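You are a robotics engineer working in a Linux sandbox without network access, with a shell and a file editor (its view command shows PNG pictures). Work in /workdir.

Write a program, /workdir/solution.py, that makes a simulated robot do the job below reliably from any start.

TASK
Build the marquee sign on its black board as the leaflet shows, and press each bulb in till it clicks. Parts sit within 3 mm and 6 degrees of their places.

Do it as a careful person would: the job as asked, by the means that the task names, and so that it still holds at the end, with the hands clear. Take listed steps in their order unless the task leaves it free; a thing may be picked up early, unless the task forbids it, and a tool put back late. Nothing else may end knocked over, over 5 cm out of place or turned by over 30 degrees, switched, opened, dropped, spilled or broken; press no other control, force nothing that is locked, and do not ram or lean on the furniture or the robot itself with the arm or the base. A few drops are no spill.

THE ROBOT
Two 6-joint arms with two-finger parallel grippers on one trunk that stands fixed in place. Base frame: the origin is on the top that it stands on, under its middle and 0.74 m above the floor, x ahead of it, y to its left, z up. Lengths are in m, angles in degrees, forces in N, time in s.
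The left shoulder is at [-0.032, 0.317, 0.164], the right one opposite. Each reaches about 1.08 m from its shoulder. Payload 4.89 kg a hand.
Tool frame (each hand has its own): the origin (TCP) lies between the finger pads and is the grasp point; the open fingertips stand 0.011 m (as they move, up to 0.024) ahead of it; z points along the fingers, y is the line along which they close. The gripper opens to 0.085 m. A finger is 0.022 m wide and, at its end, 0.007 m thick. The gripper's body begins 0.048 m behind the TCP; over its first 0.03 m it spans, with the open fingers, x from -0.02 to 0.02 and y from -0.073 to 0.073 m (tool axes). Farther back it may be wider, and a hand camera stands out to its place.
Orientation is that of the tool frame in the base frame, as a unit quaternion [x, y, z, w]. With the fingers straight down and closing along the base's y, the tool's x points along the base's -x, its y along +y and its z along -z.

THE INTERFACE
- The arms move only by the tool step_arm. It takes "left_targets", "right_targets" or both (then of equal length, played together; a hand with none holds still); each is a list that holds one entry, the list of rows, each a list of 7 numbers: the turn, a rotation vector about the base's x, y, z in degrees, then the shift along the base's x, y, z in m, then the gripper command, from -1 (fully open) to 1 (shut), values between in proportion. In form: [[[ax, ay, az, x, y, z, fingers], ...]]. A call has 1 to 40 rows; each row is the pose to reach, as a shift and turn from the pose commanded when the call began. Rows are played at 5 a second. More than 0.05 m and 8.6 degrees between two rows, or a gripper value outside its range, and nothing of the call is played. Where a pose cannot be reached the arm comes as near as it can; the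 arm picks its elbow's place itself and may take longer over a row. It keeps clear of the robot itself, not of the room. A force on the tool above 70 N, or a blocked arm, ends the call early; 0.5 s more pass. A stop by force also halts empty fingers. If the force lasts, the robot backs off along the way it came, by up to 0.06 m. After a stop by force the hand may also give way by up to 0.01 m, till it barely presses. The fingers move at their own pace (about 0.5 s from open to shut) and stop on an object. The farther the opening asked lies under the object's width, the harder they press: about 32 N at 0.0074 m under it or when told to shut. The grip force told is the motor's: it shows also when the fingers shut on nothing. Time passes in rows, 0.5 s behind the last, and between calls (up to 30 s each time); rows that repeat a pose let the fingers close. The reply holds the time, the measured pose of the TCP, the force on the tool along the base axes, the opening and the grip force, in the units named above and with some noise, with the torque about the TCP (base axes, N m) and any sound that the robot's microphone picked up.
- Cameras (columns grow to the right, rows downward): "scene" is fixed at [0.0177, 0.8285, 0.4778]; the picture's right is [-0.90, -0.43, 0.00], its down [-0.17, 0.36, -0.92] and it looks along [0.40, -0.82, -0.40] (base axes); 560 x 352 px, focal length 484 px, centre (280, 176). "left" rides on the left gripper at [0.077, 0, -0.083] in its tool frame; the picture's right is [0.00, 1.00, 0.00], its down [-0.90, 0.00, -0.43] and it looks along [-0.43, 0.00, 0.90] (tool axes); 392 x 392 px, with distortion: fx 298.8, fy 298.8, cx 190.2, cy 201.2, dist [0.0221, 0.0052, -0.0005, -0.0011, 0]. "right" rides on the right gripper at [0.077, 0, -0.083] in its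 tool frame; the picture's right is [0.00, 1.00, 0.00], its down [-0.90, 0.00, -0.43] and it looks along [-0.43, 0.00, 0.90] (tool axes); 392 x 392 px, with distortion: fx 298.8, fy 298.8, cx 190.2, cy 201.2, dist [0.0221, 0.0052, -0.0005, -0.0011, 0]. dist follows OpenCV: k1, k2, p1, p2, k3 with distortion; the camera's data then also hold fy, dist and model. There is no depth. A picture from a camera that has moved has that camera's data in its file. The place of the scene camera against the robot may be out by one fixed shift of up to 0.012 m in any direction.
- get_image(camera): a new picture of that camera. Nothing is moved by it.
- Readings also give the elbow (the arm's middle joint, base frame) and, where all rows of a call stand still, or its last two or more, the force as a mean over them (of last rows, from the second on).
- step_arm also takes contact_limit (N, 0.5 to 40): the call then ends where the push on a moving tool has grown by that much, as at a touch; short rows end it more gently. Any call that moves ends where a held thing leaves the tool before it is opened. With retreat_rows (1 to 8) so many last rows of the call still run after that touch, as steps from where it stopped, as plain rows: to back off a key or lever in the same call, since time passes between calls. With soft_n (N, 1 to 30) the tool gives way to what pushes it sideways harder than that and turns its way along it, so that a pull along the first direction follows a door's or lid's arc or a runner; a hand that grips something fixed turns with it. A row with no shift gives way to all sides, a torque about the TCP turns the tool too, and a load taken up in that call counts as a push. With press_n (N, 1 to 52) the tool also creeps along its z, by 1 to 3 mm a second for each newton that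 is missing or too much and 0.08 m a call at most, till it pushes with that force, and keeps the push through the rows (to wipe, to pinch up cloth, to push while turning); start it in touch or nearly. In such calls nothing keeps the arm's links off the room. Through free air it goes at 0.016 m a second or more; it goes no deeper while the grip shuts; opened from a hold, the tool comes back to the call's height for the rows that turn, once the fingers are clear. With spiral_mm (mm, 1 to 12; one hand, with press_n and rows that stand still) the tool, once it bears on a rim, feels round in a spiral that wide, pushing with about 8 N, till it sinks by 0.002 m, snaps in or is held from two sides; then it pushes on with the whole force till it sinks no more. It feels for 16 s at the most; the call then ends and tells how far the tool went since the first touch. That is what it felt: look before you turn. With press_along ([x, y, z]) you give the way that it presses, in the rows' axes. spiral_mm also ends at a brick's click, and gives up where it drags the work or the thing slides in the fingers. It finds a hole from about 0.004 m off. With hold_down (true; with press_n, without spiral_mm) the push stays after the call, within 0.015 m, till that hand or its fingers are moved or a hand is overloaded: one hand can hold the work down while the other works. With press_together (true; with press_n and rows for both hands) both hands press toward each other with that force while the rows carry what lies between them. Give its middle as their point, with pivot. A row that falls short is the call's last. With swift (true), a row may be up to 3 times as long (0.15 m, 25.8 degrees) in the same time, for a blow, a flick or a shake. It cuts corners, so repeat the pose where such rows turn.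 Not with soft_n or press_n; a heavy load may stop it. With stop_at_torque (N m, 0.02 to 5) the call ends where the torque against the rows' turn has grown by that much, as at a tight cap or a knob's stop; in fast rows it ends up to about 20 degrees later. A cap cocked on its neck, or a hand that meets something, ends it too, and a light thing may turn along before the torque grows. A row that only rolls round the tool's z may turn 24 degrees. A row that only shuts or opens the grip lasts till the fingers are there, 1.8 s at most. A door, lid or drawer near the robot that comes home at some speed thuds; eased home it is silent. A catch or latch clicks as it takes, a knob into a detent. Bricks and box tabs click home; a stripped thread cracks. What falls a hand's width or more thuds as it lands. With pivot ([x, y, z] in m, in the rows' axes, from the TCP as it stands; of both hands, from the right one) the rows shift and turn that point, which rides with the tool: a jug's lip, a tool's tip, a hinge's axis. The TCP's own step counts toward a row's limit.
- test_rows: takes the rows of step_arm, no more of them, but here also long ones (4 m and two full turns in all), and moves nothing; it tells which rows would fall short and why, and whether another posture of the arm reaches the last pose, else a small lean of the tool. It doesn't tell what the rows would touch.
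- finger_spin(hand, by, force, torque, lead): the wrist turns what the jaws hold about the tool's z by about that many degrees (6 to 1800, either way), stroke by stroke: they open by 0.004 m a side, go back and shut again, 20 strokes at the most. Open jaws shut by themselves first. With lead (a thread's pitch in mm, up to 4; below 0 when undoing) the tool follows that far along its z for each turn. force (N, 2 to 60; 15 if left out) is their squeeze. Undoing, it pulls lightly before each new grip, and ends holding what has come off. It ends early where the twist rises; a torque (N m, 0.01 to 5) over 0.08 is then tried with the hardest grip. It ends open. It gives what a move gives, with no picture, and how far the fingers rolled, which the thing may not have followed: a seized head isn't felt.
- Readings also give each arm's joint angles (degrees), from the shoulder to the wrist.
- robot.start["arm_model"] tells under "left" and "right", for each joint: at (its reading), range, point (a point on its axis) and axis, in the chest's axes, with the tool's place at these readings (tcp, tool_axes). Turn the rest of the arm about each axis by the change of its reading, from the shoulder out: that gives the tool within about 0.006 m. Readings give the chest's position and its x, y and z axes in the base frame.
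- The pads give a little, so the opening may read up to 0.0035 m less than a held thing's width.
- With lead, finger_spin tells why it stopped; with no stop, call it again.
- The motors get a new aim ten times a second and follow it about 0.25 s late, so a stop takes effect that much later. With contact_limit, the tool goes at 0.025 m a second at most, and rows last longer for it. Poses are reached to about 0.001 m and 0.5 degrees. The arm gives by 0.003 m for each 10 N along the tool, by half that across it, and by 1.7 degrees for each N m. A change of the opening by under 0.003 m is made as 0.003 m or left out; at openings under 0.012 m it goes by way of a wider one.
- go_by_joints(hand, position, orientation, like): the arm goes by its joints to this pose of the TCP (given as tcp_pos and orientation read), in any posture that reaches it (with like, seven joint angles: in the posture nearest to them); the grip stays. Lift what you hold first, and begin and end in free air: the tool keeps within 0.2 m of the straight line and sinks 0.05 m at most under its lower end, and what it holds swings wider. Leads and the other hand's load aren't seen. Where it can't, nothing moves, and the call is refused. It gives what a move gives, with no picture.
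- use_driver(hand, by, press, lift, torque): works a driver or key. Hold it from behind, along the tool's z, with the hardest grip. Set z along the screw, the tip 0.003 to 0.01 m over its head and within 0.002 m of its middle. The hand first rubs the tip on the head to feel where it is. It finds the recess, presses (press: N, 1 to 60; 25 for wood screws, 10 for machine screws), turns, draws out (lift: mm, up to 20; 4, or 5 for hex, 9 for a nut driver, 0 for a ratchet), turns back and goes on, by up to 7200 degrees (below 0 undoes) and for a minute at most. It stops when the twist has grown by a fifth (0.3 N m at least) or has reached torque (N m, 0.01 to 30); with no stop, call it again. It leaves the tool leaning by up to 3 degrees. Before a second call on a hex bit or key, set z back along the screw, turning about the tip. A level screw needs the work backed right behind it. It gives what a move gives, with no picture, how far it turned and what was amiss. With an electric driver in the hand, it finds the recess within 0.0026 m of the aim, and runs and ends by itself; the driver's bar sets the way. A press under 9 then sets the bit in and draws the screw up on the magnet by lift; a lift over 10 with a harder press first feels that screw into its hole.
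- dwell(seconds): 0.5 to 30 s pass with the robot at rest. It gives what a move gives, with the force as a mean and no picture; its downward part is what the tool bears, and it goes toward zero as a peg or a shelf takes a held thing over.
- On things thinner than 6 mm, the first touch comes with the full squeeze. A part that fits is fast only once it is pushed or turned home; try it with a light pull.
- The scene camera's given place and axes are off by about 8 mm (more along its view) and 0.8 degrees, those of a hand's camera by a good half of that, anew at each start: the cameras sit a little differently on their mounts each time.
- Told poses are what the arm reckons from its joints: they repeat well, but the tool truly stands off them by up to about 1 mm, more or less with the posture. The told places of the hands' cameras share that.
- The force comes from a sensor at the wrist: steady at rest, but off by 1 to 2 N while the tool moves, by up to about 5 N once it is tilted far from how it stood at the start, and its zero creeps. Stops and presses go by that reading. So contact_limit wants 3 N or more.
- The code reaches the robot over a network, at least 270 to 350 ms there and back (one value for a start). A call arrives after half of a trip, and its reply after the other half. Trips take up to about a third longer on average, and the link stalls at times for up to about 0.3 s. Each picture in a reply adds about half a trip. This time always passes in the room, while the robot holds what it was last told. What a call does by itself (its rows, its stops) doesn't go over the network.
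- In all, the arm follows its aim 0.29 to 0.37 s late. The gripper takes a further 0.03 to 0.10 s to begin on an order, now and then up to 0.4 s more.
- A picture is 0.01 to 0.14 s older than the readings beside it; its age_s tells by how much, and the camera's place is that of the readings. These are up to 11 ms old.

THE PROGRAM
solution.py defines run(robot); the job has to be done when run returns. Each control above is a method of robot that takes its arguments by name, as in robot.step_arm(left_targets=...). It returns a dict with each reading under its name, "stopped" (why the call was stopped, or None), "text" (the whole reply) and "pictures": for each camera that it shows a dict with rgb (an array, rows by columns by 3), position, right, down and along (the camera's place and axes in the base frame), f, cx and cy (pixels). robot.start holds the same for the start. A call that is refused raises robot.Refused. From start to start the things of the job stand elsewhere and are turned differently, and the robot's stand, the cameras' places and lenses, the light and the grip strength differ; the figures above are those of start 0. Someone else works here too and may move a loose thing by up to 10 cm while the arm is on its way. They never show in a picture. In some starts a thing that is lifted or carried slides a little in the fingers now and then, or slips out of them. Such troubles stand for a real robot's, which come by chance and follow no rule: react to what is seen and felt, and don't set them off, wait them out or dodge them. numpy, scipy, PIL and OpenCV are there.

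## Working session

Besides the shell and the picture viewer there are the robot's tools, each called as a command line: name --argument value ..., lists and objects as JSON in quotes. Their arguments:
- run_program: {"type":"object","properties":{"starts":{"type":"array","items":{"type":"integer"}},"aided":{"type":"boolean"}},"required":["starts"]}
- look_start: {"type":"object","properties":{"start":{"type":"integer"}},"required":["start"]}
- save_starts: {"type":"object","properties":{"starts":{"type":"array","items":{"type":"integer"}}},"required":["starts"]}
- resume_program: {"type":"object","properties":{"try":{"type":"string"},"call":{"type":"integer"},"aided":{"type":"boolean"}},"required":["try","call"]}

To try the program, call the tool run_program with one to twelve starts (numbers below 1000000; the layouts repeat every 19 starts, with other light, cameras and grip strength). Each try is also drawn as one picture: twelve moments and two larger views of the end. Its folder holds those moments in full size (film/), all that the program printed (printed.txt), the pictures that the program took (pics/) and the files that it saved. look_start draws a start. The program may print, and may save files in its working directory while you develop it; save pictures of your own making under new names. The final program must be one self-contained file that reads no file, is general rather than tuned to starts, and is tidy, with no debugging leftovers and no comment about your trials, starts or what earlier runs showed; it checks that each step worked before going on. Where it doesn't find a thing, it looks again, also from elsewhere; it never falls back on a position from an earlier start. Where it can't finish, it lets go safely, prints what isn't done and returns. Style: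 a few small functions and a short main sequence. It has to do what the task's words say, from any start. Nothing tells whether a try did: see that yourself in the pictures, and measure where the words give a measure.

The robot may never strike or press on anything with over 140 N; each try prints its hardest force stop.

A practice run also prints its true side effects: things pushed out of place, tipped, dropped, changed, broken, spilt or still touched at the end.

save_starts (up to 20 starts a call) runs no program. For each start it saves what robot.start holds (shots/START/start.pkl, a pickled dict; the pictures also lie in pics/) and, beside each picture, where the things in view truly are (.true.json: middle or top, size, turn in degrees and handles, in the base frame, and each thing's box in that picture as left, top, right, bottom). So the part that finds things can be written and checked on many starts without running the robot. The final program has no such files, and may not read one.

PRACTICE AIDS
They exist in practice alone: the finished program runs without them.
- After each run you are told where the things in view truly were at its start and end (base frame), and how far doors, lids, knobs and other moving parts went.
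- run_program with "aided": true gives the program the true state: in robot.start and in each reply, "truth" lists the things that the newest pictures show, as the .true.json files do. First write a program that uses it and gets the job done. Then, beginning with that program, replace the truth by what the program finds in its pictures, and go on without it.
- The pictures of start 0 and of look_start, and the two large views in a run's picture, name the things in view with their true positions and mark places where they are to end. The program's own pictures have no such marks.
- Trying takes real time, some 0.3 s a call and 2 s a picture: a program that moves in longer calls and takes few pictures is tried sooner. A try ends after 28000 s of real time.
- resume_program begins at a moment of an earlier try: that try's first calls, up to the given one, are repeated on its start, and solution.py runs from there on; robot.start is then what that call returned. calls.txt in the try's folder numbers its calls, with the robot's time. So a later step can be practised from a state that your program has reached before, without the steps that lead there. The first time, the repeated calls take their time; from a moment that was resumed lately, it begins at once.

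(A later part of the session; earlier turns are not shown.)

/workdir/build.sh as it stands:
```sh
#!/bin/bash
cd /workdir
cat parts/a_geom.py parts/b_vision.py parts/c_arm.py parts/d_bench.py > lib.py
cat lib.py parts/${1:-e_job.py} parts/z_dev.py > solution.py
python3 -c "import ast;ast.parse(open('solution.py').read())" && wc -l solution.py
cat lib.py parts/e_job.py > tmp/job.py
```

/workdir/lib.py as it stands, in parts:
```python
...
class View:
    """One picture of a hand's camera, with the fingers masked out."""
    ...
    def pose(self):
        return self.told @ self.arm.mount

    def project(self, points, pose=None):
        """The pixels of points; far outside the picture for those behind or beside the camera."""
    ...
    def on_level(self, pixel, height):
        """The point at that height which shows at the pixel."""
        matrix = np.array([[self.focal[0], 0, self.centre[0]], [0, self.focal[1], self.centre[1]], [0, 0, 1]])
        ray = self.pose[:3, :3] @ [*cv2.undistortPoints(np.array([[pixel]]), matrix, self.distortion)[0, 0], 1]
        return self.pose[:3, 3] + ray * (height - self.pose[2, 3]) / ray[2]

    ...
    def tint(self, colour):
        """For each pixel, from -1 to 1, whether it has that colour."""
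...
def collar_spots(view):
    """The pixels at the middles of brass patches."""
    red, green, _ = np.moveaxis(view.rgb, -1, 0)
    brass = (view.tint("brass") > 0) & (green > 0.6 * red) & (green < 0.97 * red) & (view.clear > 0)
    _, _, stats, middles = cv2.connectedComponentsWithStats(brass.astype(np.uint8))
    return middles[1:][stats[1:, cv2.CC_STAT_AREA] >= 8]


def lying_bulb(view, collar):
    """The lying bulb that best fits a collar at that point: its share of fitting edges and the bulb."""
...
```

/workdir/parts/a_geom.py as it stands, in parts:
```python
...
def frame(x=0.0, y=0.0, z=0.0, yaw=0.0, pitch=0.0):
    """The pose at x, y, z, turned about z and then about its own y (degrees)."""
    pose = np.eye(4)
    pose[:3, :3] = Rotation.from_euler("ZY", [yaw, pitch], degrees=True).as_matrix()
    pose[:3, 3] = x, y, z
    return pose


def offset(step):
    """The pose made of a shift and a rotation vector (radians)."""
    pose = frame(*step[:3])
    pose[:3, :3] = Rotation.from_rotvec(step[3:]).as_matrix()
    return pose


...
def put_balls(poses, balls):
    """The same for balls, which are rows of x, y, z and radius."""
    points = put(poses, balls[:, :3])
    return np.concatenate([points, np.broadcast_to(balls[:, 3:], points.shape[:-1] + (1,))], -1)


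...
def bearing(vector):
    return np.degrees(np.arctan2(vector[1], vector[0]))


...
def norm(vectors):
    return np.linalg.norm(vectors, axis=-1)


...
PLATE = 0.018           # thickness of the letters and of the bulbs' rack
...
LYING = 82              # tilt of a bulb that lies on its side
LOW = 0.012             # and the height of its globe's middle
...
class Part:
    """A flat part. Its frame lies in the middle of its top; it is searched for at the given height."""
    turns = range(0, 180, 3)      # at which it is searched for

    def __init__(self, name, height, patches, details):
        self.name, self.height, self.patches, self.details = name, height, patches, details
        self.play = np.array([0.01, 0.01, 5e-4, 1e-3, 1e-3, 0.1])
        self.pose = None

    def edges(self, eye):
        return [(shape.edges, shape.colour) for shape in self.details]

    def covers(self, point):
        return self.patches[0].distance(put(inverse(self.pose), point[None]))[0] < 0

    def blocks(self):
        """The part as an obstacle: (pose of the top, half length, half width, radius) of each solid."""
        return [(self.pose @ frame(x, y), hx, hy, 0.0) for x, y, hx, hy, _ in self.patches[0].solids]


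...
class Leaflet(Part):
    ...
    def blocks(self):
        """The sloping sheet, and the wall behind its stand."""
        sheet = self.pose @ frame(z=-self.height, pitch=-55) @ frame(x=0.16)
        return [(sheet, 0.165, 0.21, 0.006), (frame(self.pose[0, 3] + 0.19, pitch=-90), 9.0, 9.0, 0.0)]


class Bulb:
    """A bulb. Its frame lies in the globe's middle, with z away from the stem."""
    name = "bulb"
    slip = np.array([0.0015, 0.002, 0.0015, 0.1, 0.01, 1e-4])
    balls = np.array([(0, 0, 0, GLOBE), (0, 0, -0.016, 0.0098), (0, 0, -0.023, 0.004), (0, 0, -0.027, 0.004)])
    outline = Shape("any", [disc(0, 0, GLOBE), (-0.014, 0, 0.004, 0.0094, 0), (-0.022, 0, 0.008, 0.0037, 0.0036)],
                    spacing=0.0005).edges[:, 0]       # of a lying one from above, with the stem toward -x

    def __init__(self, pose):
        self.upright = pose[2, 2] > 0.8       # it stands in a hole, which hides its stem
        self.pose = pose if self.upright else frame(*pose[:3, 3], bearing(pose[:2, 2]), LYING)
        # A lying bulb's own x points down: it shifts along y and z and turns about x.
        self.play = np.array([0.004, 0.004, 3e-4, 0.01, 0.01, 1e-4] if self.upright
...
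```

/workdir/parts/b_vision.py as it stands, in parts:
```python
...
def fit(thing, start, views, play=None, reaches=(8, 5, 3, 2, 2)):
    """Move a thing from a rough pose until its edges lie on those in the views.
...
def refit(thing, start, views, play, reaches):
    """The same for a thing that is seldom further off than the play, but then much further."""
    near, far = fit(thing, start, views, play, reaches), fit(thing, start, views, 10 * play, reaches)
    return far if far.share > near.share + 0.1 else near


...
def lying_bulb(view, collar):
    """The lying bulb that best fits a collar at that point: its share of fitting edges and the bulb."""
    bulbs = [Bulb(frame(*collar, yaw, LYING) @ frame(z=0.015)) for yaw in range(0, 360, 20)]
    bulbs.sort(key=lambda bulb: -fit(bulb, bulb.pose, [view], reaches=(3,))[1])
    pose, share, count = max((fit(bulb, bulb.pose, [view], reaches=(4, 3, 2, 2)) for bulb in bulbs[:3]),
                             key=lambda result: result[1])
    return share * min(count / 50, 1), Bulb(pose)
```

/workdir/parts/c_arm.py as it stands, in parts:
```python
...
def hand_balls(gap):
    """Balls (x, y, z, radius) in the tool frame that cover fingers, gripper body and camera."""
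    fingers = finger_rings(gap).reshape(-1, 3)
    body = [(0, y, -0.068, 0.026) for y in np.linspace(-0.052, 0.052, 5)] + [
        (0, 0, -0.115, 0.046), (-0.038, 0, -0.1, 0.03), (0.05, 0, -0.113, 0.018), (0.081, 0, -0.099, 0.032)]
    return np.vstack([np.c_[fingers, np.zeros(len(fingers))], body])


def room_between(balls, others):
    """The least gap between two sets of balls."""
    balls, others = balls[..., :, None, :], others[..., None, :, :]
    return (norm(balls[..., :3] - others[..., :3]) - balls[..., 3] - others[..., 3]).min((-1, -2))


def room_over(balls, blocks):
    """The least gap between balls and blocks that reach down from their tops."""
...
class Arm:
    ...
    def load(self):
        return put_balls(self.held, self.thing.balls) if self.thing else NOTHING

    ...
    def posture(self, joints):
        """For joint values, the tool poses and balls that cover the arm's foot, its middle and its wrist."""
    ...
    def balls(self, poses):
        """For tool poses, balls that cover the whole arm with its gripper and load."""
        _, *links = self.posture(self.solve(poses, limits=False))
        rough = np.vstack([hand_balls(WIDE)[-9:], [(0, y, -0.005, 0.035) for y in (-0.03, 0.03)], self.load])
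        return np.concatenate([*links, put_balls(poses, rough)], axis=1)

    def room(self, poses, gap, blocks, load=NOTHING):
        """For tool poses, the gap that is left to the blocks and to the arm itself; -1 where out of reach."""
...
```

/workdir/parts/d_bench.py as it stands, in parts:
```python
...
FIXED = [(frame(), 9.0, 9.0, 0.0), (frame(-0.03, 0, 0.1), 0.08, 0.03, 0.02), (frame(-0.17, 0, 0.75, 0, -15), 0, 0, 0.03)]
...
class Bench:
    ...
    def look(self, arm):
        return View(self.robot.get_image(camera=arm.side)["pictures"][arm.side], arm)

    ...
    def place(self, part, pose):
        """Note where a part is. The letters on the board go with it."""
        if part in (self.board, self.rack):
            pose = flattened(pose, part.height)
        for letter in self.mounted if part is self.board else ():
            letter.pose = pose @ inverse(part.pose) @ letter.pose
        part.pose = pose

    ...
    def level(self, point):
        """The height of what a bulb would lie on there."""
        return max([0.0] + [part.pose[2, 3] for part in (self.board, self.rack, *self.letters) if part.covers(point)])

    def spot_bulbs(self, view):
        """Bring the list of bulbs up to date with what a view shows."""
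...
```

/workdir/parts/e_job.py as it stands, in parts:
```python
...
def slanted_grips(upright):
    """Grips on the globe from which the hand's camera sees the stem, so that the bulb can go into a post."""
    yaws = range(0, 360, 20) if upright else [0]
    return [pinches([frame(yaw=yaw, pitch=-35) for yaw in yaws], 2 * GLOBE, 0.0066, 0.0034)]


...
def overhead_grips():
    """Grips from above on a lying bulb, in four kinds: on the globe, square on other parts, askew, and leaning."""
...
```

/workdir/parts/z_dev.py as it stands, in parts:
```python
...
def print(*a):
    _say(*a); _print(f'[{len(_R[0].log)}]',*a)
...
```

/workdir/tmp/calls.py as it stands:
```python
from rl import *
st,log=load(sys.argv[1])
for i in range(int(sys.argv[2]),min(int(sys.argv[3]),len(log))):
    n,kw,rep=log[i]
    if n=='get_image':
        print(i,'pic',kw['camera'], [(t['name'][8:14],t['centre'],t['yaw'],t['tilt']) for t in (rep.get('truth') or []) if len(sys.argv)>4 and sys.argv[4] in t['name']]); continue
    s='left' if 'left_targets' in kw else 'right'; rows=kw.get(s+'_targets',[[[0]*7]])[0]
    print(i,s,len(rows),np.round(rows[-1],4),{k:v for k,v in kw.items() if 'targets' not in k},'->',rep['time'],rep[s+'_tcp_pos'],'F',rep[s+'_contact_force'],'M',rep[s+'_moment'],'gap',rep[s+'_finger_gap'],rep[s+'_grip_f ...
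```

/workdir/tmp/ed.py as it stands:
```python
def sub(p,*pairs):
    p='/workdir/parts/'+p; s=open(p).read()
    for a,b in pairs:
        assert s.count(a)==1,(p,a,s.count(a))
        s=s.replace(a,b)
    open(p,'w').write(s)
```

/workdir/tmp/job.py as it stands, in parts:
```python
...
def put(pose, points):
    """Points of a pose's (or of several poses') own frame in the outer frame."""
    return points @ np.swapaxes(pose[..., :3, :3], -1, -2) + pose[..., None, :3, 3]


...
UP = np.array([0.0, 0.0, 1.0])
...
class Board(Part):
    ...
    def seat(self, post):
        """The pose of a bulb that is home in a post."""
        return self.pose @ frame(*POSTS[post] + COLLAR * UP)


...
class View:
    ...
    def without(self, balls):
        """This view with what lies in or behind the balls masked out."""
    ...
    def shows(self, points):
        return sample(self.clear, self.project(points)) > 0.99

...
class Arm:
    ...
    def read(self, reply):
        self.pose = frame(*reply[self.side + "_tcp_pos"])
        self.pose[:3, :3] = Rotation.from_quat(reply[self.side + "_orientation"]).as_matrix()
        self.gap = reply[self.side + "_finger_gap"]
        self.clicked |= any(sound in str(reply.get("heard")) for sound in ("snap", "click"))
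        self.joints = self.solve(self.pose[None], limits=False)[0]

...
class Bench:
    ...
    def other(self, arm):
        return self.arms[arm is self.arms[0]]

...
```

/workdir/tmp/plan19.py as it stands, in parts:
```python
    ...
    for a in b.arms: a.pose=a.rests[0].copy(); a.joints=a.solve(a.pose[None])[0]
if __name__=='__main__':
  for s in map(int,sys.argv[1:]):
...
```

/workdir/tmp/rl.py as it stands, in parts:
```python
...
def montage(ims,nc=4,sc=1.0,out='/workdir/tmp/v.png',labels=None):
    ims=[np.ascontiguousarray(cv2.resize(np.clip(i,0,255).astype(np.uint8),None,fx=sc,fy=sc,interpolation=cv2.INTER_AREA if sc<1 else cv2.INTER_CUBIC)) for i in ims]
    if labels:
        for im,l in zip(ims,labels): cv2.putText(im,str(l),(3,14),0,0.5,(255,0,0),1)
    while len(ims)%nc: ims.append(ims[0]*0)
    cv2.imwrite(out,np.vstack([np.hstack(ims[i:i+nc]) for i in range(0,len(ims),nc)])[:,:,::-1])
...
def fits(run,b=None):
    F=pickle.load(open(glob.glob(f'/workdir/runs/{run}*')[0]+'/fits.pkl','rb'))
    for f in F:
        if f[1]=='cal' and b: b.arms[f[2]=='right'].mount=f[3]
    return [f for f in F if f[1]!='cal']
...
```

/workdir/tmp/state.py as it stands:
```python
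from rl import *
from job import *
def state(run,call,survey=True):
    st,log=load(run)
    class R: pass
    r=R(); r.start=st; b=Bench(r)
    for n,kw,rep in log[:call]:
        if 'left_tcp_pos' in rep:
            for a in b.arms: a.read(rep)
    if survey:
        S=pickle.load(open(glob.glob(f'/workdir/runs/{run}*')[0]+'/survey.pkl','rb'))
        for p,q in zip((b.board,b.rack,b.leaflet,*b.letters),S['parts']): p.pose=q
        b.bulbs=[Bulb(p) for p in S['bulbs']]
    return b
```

View /workdir/tmp/v.png

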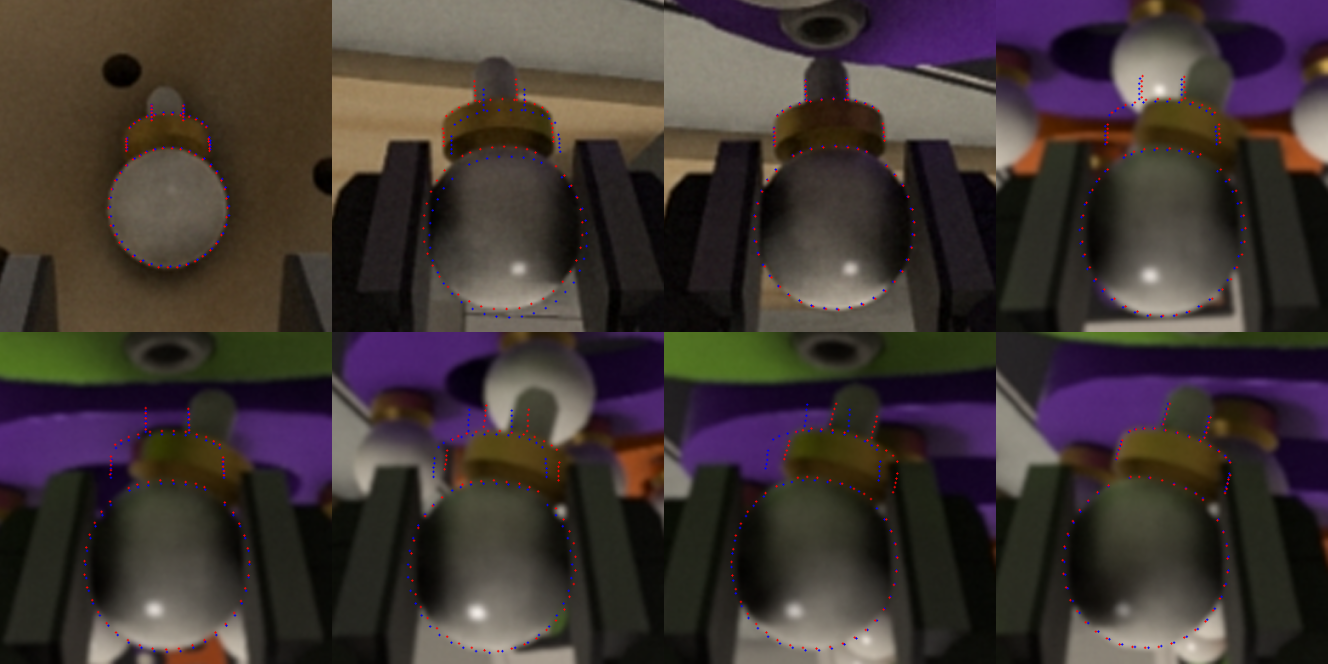

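```bash
cd /workdir/tmp; sed -n '/^\[26[0-9]\]/,/^\[278\]/p' ../runs/015_start101/trace.txt | cut -c1-140; sed -n '/^\[216\] Tr/,/^\[229\]/p' ../runs/015_start100/trace.txt | cut -c1-140;  python3 see.py 015_start101:278 015_start101:298 015_start101:148 015_start101:142; python3 calls.py 015_start101 278 283 | grep -v pic| cut -c1-200; cat > dbg5.py <<'E'
from state import *
b=state('015_start101',308); L,R=b.arms
print(L.pose[:3,3],np.degrees(L.joints),R.pose[:3,3],np.degrees(R.joints))
_,foot,mid,wr=L.posture(L.joints[None]); hand=put_balls(L.pose[None],hand_balls(L.gap))
print('wrist-foot',room_between(wr,foot),'hand-foot',room_between(hand,foot),'hand-mid',room_between(hand,mid),'fixed',room_over(np.concatenate([hand,wr,mid],1),FIXED[1:]),'other',room_between(L.balls(L.pose[None]),R.balls(R.pose[None])))
st,log=load('015_start100')
for i in (220,222): print([(t['centre'],t['yaw'],t['tilt']) for t in log[i][2].get('truth') or [] if 'bulb' in t['name'] and abs(t['centre'][2]-0.029)<0.004 and t['tilt']>30])
E
python3 dbg5.py
```

```text
[260]    press 12  from 11.1 to 4.5 lateral [-0.5  0.5] gap 0.0248 clicked False
[261]    stop:  | heard snap
[261]    press 19  from 4.5 to -0.1 lateral [-0.3  0.9] gap 0.0248 clicked True
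[261] let_go [0.2674 0.0527 0.0545] [-12.6  -0.5  -0.3] gap 0.0248
[263] set_bulb 8
[265]    track rack share 1.00 n 73 moved [ 0. -1. -0.] [ 0.  -0.  -0.1]
[265] take bulb left ease 0.0053 w 0.0190 sp 0.012 at [ 0.2933 -0.1225  0.0121] [-44.4  82.    0. ] known 4
[267]    take bulb share 0.63 n 71 moved [ 0.1  0.4 -0.1] [-0.1 -0.1  0.2]
[270] lay_down left
[272] let_go [ 0.2933 -0.2059  0.0292] [-28.7  82.1   0.8] gap 0.0189
[276]    track rack share 1.00 n 121 moved [-0.3  1.  -0. ] [-0. -0.  0.]
[276] take bulb left ease 0.0047 w 0.0256 sp 0.012 at [ 0.2929 -0.2073  0.0303] [-12.8  82.    0. ] known 4
[278]    take bulb share 0.67 n 72 moved [ 0.1  0.2 -0.1] [-0.   0.   0.2]
[216] Trouble: the stem did not find its post.
[216] recover 
[217] lay_down right
[219] let_go [ 0.41   -0.264   0.0309] [58.4 81.8 -1.3] gap 0.0236
[223]    track board share 0.97 n 388 moved [ 0.7  0.3 -0.2] [ 0. -0. -0.]
[225]    track rack share 0.99 n 200 moved [ 0.3 -0.6 -0.4] [ 0. -0.  0.]
[225] set_bulb 6
[225] push_on_globe 6
[230]    track rack share 0.98 n 135 moved [ 0.5  0.3 -0.5] [ 0.  -0.  -0.1]
[230] take bulb left ease 0.0043 w 0.0256 sp 0.012 at [ 0.4147 -0.2647  0.0301] [66.4 82.   0. ] known 6
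[235]    take bulb share 0.90 n 73 moved [-1.   1.9 -0. ] [ 0.2 -0.1  0.3]
[240]    bring bulb share 0.93 n 55 moved [-0.2 -1.2 -1.1] [ 0.1 -0.2  0. ]
[240]    bring board share 0.89 n 241 moved [-1.6  0.9  0.2] [ 0.2 -0.1  0.2]
[242]    bring bulb share 1.00 n 55 moved [-0.1  0.3  0.4] [ 0.2 -0.4  0. ]
[242]    bring board share 0.81 n 213 moved [ 0.   0.2 -0. ] [ 0.2 -0.   0.1]
[244]    press 12  from 9.5 to 4.7 lateral [-0.3  0. ] gap 0.0252 clicked False
[245]    stop:  | heard snap
[245]    press 19  from 4.7 to 0.0 lateral [ 0.4 -0.5] gap 0.0252 clicked True
[245] let_go [0.2829 0.1389 0.0552] [118.9  -0.5  -0.2] gap 0.0252
[247] set_bulb 7
[249]    track rack share 0.98 n 59 moved [-1.  -3.2  0. ] [0.  0.  0.4]
[249] take bulb right ease 0.0044 w 0.0256 sp 0.012 at [ 0.4636 -0.0878  0.0121] [-88.6  82.   -0. ] known 5
[254]    take bulb share 0.81 n 73 moved [ 0.4 -2.2  0.1] [-0.3 -0.1 -0.7]
[260]    bring bulb share 0.83 n 56 moved [ 0.4 -0.8 -2.3] [-0.2 -0.1 -0. ]
[260]    bring board share 0.80 n 146 moved [ 0.5 -0.9  0.3] [ 0.3  0.1 -0.1]
[262]    bring bulb share 0.93 n 56 moved [0.5 0.2 0. ] [-0.4 -0.2 -0. ]
[262]    bring board share 0.75 n 117 moved [ 0.3 -0.   0.2] [0.2 0.1 0.1]
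[264]    press 12  from 8.3 to 3.3 lateral [ 0.4 -0.4] gap 0.0252 clicked False
[265]    stop:  | heard snap
[265]    press 19  from 3.3 to -1.0 lateral [0.7 0.1] gap 0.0252 clicked True
[265] let_go [0.2386 0.1012 0.0544] [28.9 -0.5  0.5] gap 0.0252
[267] set_bulb 8
[269]    track rack share 1.00 n 71 moved [-1.3 -0.9 -0. ] [0. 0. 0.]
[269] take bulb right ease 0.0053 w 0.0430 sp 0.012 at [ 0.3761 -0.1218  0.0121] [20.8 82.   0. ] known 4
[271]    take bulb share 0.73 n 71 moved [ 0.   0.1 -0.1] [ 0.1 -0.1 -0.2]
[274] lay_down right
[276] let_go [ 0.4085 -0.2059  0.03  ] [ 1.8 81.6  1.8] gap 0.0424
[280]    track rack share 0.98 n 140 moved [ 0.6  0.6 -0.7] [ 0. -0. -0.]
[280] take bulb right ease 0.0046 w 0.0256 sp 0.012 at [ 0.4095 -0.2061  0.0301] [-1.1 82.  -0. ] known 4
[282]    take bulb share 0.94 n 73 moved [ 0.3 -0.1 -0.2] [ 0.  -0.4 -0.1]
[288]    bring bulb share 0.85 n 55 moved [-0.8 -0.2 -1.1] [-1.1  0.6  0. ]
[288]    bring board share 0.92 n 234 moved [-0.   0.5 -0. ] [ 0.3 -0.1 -0.2]
[290]    bring bulb share 0.68 n 56 moved [ 0.4 -0.7 -0.6] [ 0.9 -0.6  0. ]
[290]    bring board share 0.83 n 207 moved [ 0.  -0.5  0.1] [ 0.3 -0.2 -0. ]
[292]    press 12  from 9.1 to 3.8 lateral [-0.   0.2] gap 0.0252 clicked False
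[293]    stop:  | heard snap
[293]    press 19  from 3.8 to -0.7 lateral [0.2 0.2] gap 0.0252 clicked True
[293] let_go [0.1965 0.1134 0.0542] [-30.9  -0.2   0.6] gap 0.0252
[295] set_bulb 9
[297]    track rack share 0.96 n 70 moved [-0.9  0.5 -0.2] [ 0.   0.  -0.1]
[297] take bulb right ease 0.0054 w 0.0430 sp 0.012 at [ 0.4865 -0.1922  0.0122] [-101.2   82.     0. ] known 3
[299]    take bulb share 0.80 n 71 moved [0.1 0.1 0. ] [ 0.1 -0.  -0.1]
[302] lay_down right
[304] let_go [ 0.4089 -0.2056  0.0302] [-91.2  82.2  -0.9] gap 0.0424
[308]    track rack share 0.99 n 131 moved [ 0.8 -0.5 -0.9] [ 0.  -0.   0.2]
[308] take bulb right ease 0.0047 w 0.0256 sp 0.012 at [ 0.409  -0.2065  0.0301] [-89.4  82.    0. ] known 3
[310]    take bulb share 0.93 n 73 moved [-0.3 -0.2 -0.2] [-0.3  0.   0.1]
[316]    bring bulb share 0.76 n 55 moved [ 0.4 -0.8 -1.7] [ 0.1  0.3 -0. ]
[316]    bring board share 0.92 n 177 moved [ 0.1 -0.2 -0.5] [0.  0.2 0. ]
[318]    bring bulb share 0.71 n 55 moved [-0.3 -0.1  0.1] [ 0. -1.  0.]
[318]    bring board share 0.88 n 97 moved [ 0.  -0.5 -0.2] [ 0.   0.2 -0.1]
[320]    press 12  from 9.0 to 3.9 lateral [0.6 0.1] gap 0.0252 clicked False
[321]    stop:  | heard snap
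[321]    press 19  from 3.9 to -0.3 lateral [0.4 0.3] gap 0.0252 clicked True
[321] let_go [0.1514 0.076  0.055 ] [88.5 -0.6 -0.1] gap 0.0252
[323] set_bulb 10
[325]    track rack share 0.94 n 69 moved [-0.4  0.6 -0. ] [-0.  0. -0.]
[325] take bulb right ease 0.0055 w 0.0430 sp 0.012 at [ 0.4945 -0.3141  0.0121] [-106.2   82.     0. ] known 2
[327]    take bulb share 0.79 n 70 moved [-0.4 -0.3 -0.1] [-0.2  0.  -0.3]
[330] lay_down right
[332] let_go [ 0.4089 -0.2644  0.0299] [-89.7  82.    0.5] gap 0.0424
[336]    track rack share 0.99 n 153 moved [ 0.3 -0.8 -0.8] [-0. -0.  0.]
[336] take bulb right ease 0.0048 w 0.0256 sp 0.012 at [ 0.4085 -0.2651  0.0301] [-88.8  82.   -0. ] known 2
[338]    take bulb share 0.91 n 73 moved [-0.1 -0.2 -0.2] [-0.3 -0.   0. ]
[344]    bring bulb share 1.00 n 55 moved [-0.6 -2.  -1.6] [ 0.1  1.  -0. ]
[344]    bring board share 0.85 n 130 moved [ 0.1 -0.2  0. ] [ 0.1  0.2 -0. ]
[346]    bring bulb share 1.00 n 56 moved [-0.4  0.  -0.2] [ 0.1 -0.2 -0. ]
[346]    bring board share 0.66 n 112 moved [-0.3  0.2 -0.3] [0.1 0.1 0. ]
[348]    press 12  from 10.2 to 4.0 lateral [0.2 0.2] gap 0.0252 clicked False
[349]    stop:  | heard snap
[349]    press 19  from 4.0 to -0.2 lateral [ 0.3 -0. ] gap 0.0252 clicked True
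[349] let_go [0.178  0.1691 0.0548] [89.2 -0.5  0.1] gap 0.0252
[351] set_bulb 11
[353]    track rack share 0.98 n 92 moved [ 0.   1.  -0.3] [-0.  0. -0.]
[353] take bulb right ease 0.0046 w 0.0430 sp 0.012 at [ 0.4857 -0.2639  0.0122] [79.5 82.  -0. ] known 1
[355]    take bulb share 0.64 n 70 moved [-0.2 -0.3 -0.2] [-0.  -0.1  0.4]
[358] lay_down right
[360] let_go [ 0.4096 -0.263   0.0298] [60.3 81.7  0.5] gap 0.0428
[364]    track rack share 1.00 n 147 moved [ 0.2 -1.  -0.7] [-0. -0.  0.]
[364] take bulb right ease 0.0047 w 0.0256 sp 0.012 at [ 0.4086 -0.2645  0.0301] [60. 82.  0.] known 1
[366]    take bulb share 0.84 n 73 moved [ 0.5  0.7 -0.1] [ 0.3 -0.1 -0.3]
[371]    bring bulb share 0.98 n 54 moved [ 0.1 -1.7 -0.5] [ 0.4 -0.8 -0. ]
[371]    bring board share 0.75 n 96 moved [ 0.2 -0.4  0. ] [-0.   0.1 -0.1]
[373]    bring bulb share 1.00 n 55 moved [0.1 0.3 0.2] [ 0.1 -0.1 -0. ]
[373]    bring board share 0.61 n 76 moved [-0.1  0.3 -0.4] [-0.  0.  0.]
[375]    press 12  from 9.4 to 4.5 lateral [0.6 0.5] gap 0.0252 clicked False
[376]    stop:  | heard snap
[376]    press 19  from 4.5 to 0.0 lateral [0.5 0.1] gap 0.0252 clicked True
[376] let_go [0.1324 0.1322 0.0549] [118.8  -0.4   0. ] gap 0.0252
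[378] The sign is built.
015_start101:278 fit [ 0.2847 -0.2052  0.029 ] axis [ 0.9665 -0.2155  0.1392] true [0.286, -0.203, 0.029] 82 60.0 share 0.67
015_start101:298 fit [ 0.2849 -0.2081  0.029 ] axis [0.8696 0.4738 0.1392] true [0.285, -0.206, 0.029] 82 103.0 share 0.64
015_start101:148 fit [0.3819 0.0529 0.0928] axis [-0.01   -0.0079  0.9999] true [0.381, 0.055, 0.094] 1 35.0 share 0.77
015_start101:142 fit [ 0.5331 -0.2022  0.0111] axis [-0.8002 -0.5825  0.1429] true [0.534, -0.2, 0.011] 82 -53.0 share 0.91
278 left 18 [ 0.0203  0.1616  0.1805 -0.0317  0.0072 -0.0308  0.1153] {'contact_limit': 5} -> 752.8 [0.3035, -0.2095, 0.0445] F [0.3, 2.4, 0.6] M [-0.3, -0.06, 0.28] gap 0.0381 0.1  
279 left 4 [0. 0. 0. 0. 0. 0. 1.] {} -> 754.7 [0.3036, -0.2094, 0.0445] F [0.5, 2.4, 0.5] M [-0.29, -0.02, 0.3] gap 0.0248 37.4  
280 left 2 [0.   0.   0.   0.   0.   0.03 1.  ] {} -> 756.1 [0.3033, -0.2093, 0.0745] F [0.1, 2.4, 0.3] M [-0.29, -0.05, 0.26] gap 0.0248 38.2  
281 left 17 [-17.9341 -80.011   -0.1056  -0.0899   0.2734   0.0432   1.    ] {} -> 760.5 [0.2133, 0.0638, 0.1176] F [1.5, -1.7, -0.5] M [0.25, 0.13, 0.16] gap 0.0248 37.9  
[0.2166 0.0681 0.0927] [ 47.3815  -1.4057 158.765   53.3282  -2.5803  21.8223] [-0.3264 -0.6548  0.3291] [-165.6785   -8.0478  100.0388   89.9447   -0.469     0.3128]
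wrist-foot [0.0387] hand-foot [0.1554] hand-mid [0.1143] fixed [0.0696] other [0.3859]
[([0.41, -0.272, 0.029], 157.0, 82)]
[([0.41, -0.272, 0.029], 157.0, 82)]
```

View /workdir/tmp/v.png

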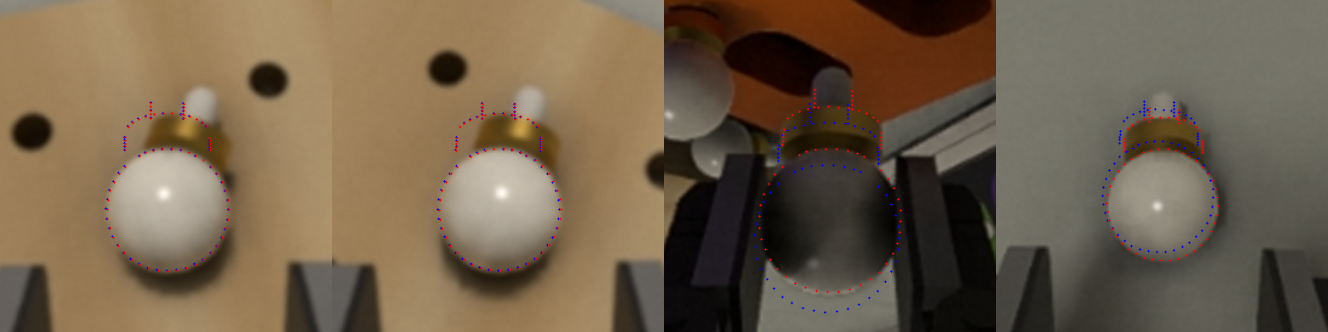

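```bash
cd /workdir/tmp; cat > dbg3.py <<'E'
from state import *
np.set_printoptions(precision=4,suppress=True,linewidth=160)
run,call,xy=sys.argv[1],int(sys.argv[2]),np.array([float(x) for x in sys.argv[3:5]])
b=state(run,call); L,R=b.arms
for l in b.letters: l.pose=b.board.pose@l.homes[0]
b.mounted=list(b.letters); b.board.filled=list(range(11))
st,log=load(run)
F=pickle.load(open(glob.glob(f'/workdir/runs/{run}*')[0]+'/fits.pkl','rb'))
for f in F:
    if f[1]=='cal': (L if f[2]=='left' else R).mount=f[3]
    if f[1]=='track' and f[2]=='rack' and f[0]<=call and f[6]>60: b.place(b.rack,f[4])
n,kw,rep=log[call-1]; a=b.arms[kw['camera']=='right']; v=View(rep['pictures'][a.side],a); b.bulbs=[]; b.spot_bulbs(v)
print([u.pose[:3,3] for u in b.bulbs], b.rack.pose[:3,3],bearing(b.rack.pose[:2,0]))
u=min(b.bulbs,key=lambda u:norm(u.pose[:2,3]-xy)); print(u.pose[:3,3],bearing(u.pose[:2,2]))
B=b.blocks(but=u)
for k,kind in enumerate([slanted_grips(False)]+overhead_grips()):
    res=[]
    for poses,w in kind:
        T=u.pose@poses
        def rm(B): return np.array([R.room(T,w,B)]+[R.room(T@frame(z=-back),w+0.006,B) for back in (0,0.007,0.014,0.025,0.045)]).min(0)
        r=rm(B); rr=rm(b.rack.blocks()); rl=rm(b.leaflet.blocks())
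        res+=[(round(r[i]*1e3,1),w,round(rr[i]*1e3,1),round(rl[i]*1e3,1),round(bearing(T[i][:2,1])),round(T[i][2,2],2)) for i in range(len(T))]
    res.sort(reverse=True); print(k,np.array(res[:2]))
E
grep -A3 "set_bulb 11" ../runs/015_start101/trace.txt | head -4; python3 dbg3.py 015_start101 $(grep -A1 "set_bulb 11" ../runs/015_start101/trace.txt | sed -n 2p | tr -d '[' | cut -d']' -f1) 0.481 -0.285
```

```text
[415] set_bulb 11
[417]    track rack share 0.99 n 183 moved [-0.3 -0.   0.1] [ 0.  0. -0.]
[419]    track rack share 0.99 n 171 moved [-0.1 -0.   0.7] [ 0.   0.  -0.1]
[421]    track rack share 0.97 n 74 moved [ 0.3 -0.4  0. ] [-0.  0.  0.]
[] [ 0.3507 -0.2338  0.018 ] 0.19299623869084012Traceback (most recent call last):
  File "/workdir/tmp/dbg3.py", line 14, in <module>
    u=min(b.bulbs,key=lambda u:norm(u.pose[:2,3]-xy)); print(u.pose[:3,3],bearing(u.pose[:2,2]))
ValueError: min() iterable argument is empty
```

```bash
cd /workdir/tmp; cat > dbg6.py <<'E'
from state import *
run='015_start101'; st,log=load(run)
F=pickle.load(open(glob.glob(f'/workdir/runs/{run}*')[0]+'/fits.pkl','rb')); ims=[]
for call in (417,419,423):
    b=state(run,call); L,R=b.arms
    for f in F:
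        if f[1]=='cal': (L if f[2]=='left' else R).mount=f[3]
    n,kw,rep=log[call-1]; a=b.arms[kw['camera']=='right']
    a.cast=None; View([r for n,k,r in log if n=='get_image' and k['camera']==a.side][0]['pictures'][a.side],a); print(a.cast)
    v=View(rep['pictures'][a.side],a); c=v.project(np.array([[0.481,-0.285,0.011]]))[0]
    sp=collar_spots(v); print(call,a.side,c,[p for p in sp if norm(p-c)<40])
    for p in sp:
        if norm(p-c)<40:
            pt=v.on_level(p,PLATE+0.011); lv=b.level(pt); print(pt,lv,lying_bulb(v,v.on_level(p,lv+LOW-0.002))[0],lying_bulb(v,v.on_level(p,LOW-0.002))[0])
    x,y=np.clip(c,40,352).astype(int); red,green,_=np.moveaxis(v.rgb,-1,0)
    brass=(v.tint("brass") > 0) & (green > 0.6 * red) & (green < 0.97 * red)
    ims+=[rep['pictures'][a.side]['rgb'][y-40:y+40,x-40:x+40],np.repeat(brass[y-40:y+40,x-40:x+40,None]*255,3,2)]
montage(ims,6,2.7)
E
python3 dbg6.py
```

```text
[1.0493 1.0194 0.9293]
417 left [ 68.6708 134.6759] [array([ 68.2143, 126.3571])]
[ 0.475  -0.2899  0.029 ] 0.0 0.45086443685709504 0.45086443685709504
[1.0493 1.0194 0.9293]
419 left [ 87.6617 202.7874] [array([ 86.5, 195.8])]
[ 0.4772 -0.2925  0.029 ] 0.0 0.5779693898765326 0.5779693898765326
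[1.0493 1.0194 0.9293]
423 left [-98.3911 117.2118] []
```

View /workdir/tmp/v.png

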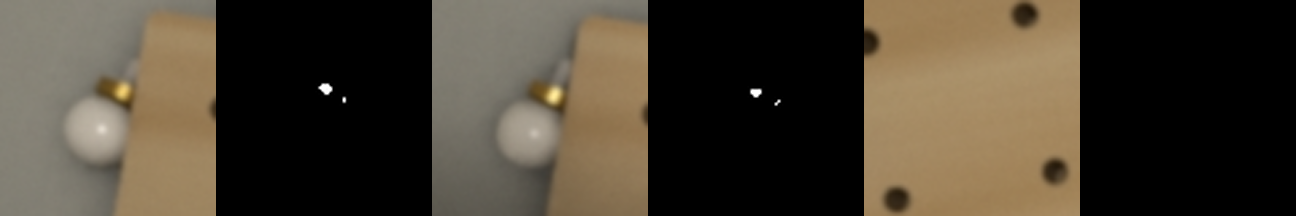

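```bash
cd /workdir/tmp; cat > mkset.py <<'E'
"""collect look_at views with their truth"""
from state import *
out=[]
for run in sys.argv[1:]:
    st,log=load(run); b=state(run,0)
    F=pickle.load(open(glob.glob(f'/workdir/runs/{run}*')[0]+'/fits.pkl','rb'))
    for f in F:
        if f[1]=='cal': b.arms[f[2]=='right'].mount=f[3]
    tr={f[0] for f in F if f[1]=='track' and f[2] in('rack','board')}; k=0
    for i,(n,kw,rep) in enumerate(log):
        if n=='step_arm':
            for a in b.arms: a.read(rep)
        else:
            a=b.arms[kw['camera']=='right']; v=View(rep['pictures'][a.side],a)
            for f in F:
                if f[0]==i+1 and f[1]=='track' and f[5]>0.55 and f[6]>60:
                    p={q.name:q for q in (b.board,b.rack,*b.letters)}[f[2]]; p.pose=f[4]
            T=[t for t in rep.get('truth') or [] if 'bulb' in t['name']]
            if (i+1 in tr or i<8) and any(t['tilt']>30 for t in T) and i<460:
                k+=1
                if k%2: continue
                o=b.other(a); v=v.without(np.vstack([o.balls(o.pose[None])[0],a.posture(a.joints[None])[1][0]]))
                out.append(dict(run=run,call=i+1,pic=rep['pictures'][a.side],side=a.side,mount=a.mount,cast=a.cast,pose=a.pose,gap=a.gap,clear=v.clear>0,parts=[p.pose for p in (b.board,b.rack,b.leaflet,*b.letters)],truth=T))
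print(len(out)); pickle.dump(out,open('set.pkl','wb'))
E
python3 mkset.py 014_start102 014_start103 014_start104 014_start105 015_start100 015_start101 015_start106 015_start107 015_start108
cat > evalset.py <<'E'
from state import *
import job
from multiprocessing import Pool
S=pickle.load(open('set.pkl','rb')); b=state('015_start100',0)
def prep(d):
    a=b.arms[d['side']=='right']; a.mount,a.cast,a.pose,a.gap=d['mount'],d['cast'],d['pose'],d['gap']
    for p,q in zip((b.board,b.rack,b.leaflet,*b.letters),d['parts']): p.pose=q
    v=View(d['pic'],a); v.clear=np.float32(d['clear']); return v
def one(d):
    v=prep(d); b.bulbs=[]; t0=time.process_time()
    b.board.filled=[k for k in range(12) if any(norm(b.board.seat(k)[:2,3]-t['centre'][:2])<0.008 and t['tilt']<10 for t in d['truth'])]
    b.spot_bulbs(v); dt=time.process_time()-t0
    mids=np.array([put(u.pose,np.array([[0,0,-0.0086]]))[0] for u in b.bulbs]+[(9,9,9)]); res=[]
    for t in d['truth']:
        if t['tilt']<30: continue
        ax=np.array([np.sin(np.radians(t['yaw'])),-np.cos(np.radians(t['yaw'])),0]); c=np.array(t['centre'])
        if not v.shows(c+np.array([ax*0.022,-ax*0.02,np.cross(ax,UP)*0.013,-np.cross(ax,UP)*0.013])).all(): continue
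        k=norm(mids-c).argmin(); dist=norm(c-v.pose[:3,3])
        if norm(mids[k]-c)>0.012 or b.bulbs[k].upright: res.append(('miss',d['run'],d['call'],c,dist))
        else:
            e=abs((bearing(b.bulbs[k].pose[:2,2])-bearing(ax)+90)%180-90); res.append(('ok' if e<7 else 'yaw',d['run'],d['call'],c,dist))
    C=np.array([t['centre'] for t in d['truth']])
    for m,u in zip(mids,b.bulbs):
        if norm(C-m).min()>0.015 and not u.upright and len(C)<12: res.append(('false',d['run'],d['call'],m,norm(m-v.pose[:3,3])))
    return res,dt
if __name__=='__main__':
    with Pool(2) as P: R=P.map(one,S)
    res=sum((r for r,_ in R),[]); pickle.dump(res,open('res.pkl','wb'))
    for lo,hi in ((0,0.27),(0.27,0.38),(0.38,1)): print(lo,{k:sum(r[0]==k and lo<r[4]<=hi for r in res) for k in ('ok','yaw','miss','false')})
    print('time',np.mean([t for _,t in R]))
    ims=[];lab=[]
    bad=sorted([r for r in res if r[0]!='ok'],key=lambda r:r[4])[:36]
    for r in bad:
        d=[d for d in S if (d['run'],d['call'])==r[1:3]][0]; v=prep(d); x,y=np.clip(v.project(r[3][None])[0],36,356).astype(int)
        ims.append(d['pic']['rgb'][y-36:y+36,x-36:x+36]); lab.append(f'{r[0][0]}{r[1][-3:]}:{r[2]}')
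    if ims: montage(ims,12,1.5,labels=lab)
E
time python3 evalset.py
```

```text
172
0 {'ok': np.int64(121), 'yaw': np.int64(17), 'miss': np.int64(2), 'false': 0}
0.27 {'ok': np.int64(49), 'yaw': np.int64(21), 'miss': np.int64(13), 'false': 0}
0.38 {'ok': np.int64(20), 'yaw': np.int64(6), 'miss': np.int64(17), 'false': 0}
time 0.5756883753255815
real	0m56.398s
user	1m42.902s
sys	0m0.587s
```

View /workdir/tmp/v.png

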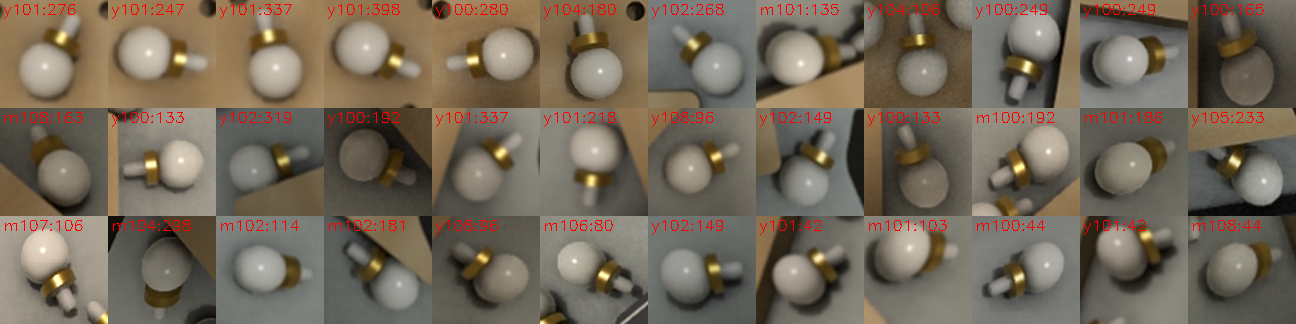

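```bash
cd /workdir/tmp; cat > e3.py <<'E'
from ed import sub
sub('b_vision.py',
('''    near, far = fit(thing, start, views, play, reaches), fit(thing, start, views, 10 * play, reaches)
    return far if far.share > near.share + 0.1 else near
''','''    near = fit(thing, start, views, play, reaches)
    far = max((fit(thing, start @ offset([0, 0, 0, twist, 0, 0]), views, 10 * play, reaches)
               for twist in thing.twists), key=lambda match: match.share)
    return far if far.share > near.share + 0.06 else near
'''),
('''    bulbs.sort(key=lambda bulb: -fit(bulb, bulb.pose, [view], reaches=(3,))[1])
    pose, share, count = max((fit(bulb, bulb.pose, [view], reaches=(4, 3, 2, 2)) for bulb in bulbs[:3]),
                             key=lambda result: result[1])
    return share * min(count / 50, 1), Bulb(pose)
''','''    match = max((fit(bulb, bulb.pose, [view], reaches=(7, 4, 2)) for bulb in bulbs), key=weight)
    for _ in range(2 if match.share > 0.35 else 0):
        bulb = Bulb(match.pose)
        match = max((fit(bulb, bulb.pose @ offset([0, 0, 0, twist, 0, 0]), [view], reaches=(3, 2, 2))
                     for twist in bulb.twists), key=weight)
    return weight(match), Bulb(match.pose)
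'''),
('''    bulbs = [Bulb(frame(*collar, yaw, LYING) @ frame(z=0.015)) for yaw in range(0, 360, 20)]
''','''    def weight(match):
        return match.share * min(match.count / 50, 1)

    bulbs = [Bulb(frame(*collar, yaw, LYING) @ frame(z=0.015)) for yaw in range(0, 360, 30)]
'''))
sub('a_geom.py',('''    turns = range(0, 180, 3)      # at which it is searched for
''','''    turns = range(0, 180, 3)      # at which it is searched for
    twists = (0,)                 # about its x, in radians, from which a doubtful fit is begun again
'''),('''    name = "bulb"
''','''    name = "bulb"
    twists = (0, -0.17, 0.17, -0.34, 0.34)
'''))
E
python3 e3.py; ../build.sh; python3 evalset.py
```

```text
1339 solution.py
0 {'ok': np.int64(133), 'yaw': np.int64(7), 'miss': np.int64(0), 'false': 0}
0.27 {'ok': np.int64(73), 'yaw': np.int64(8), 'miss': np.int64(2), 'false': 0}
0.38 {'ok': np.int64(26), 'yaw': np.int64(0), 'miss': np.int64(17), 'false': 0}
time 0.935094879767442
```

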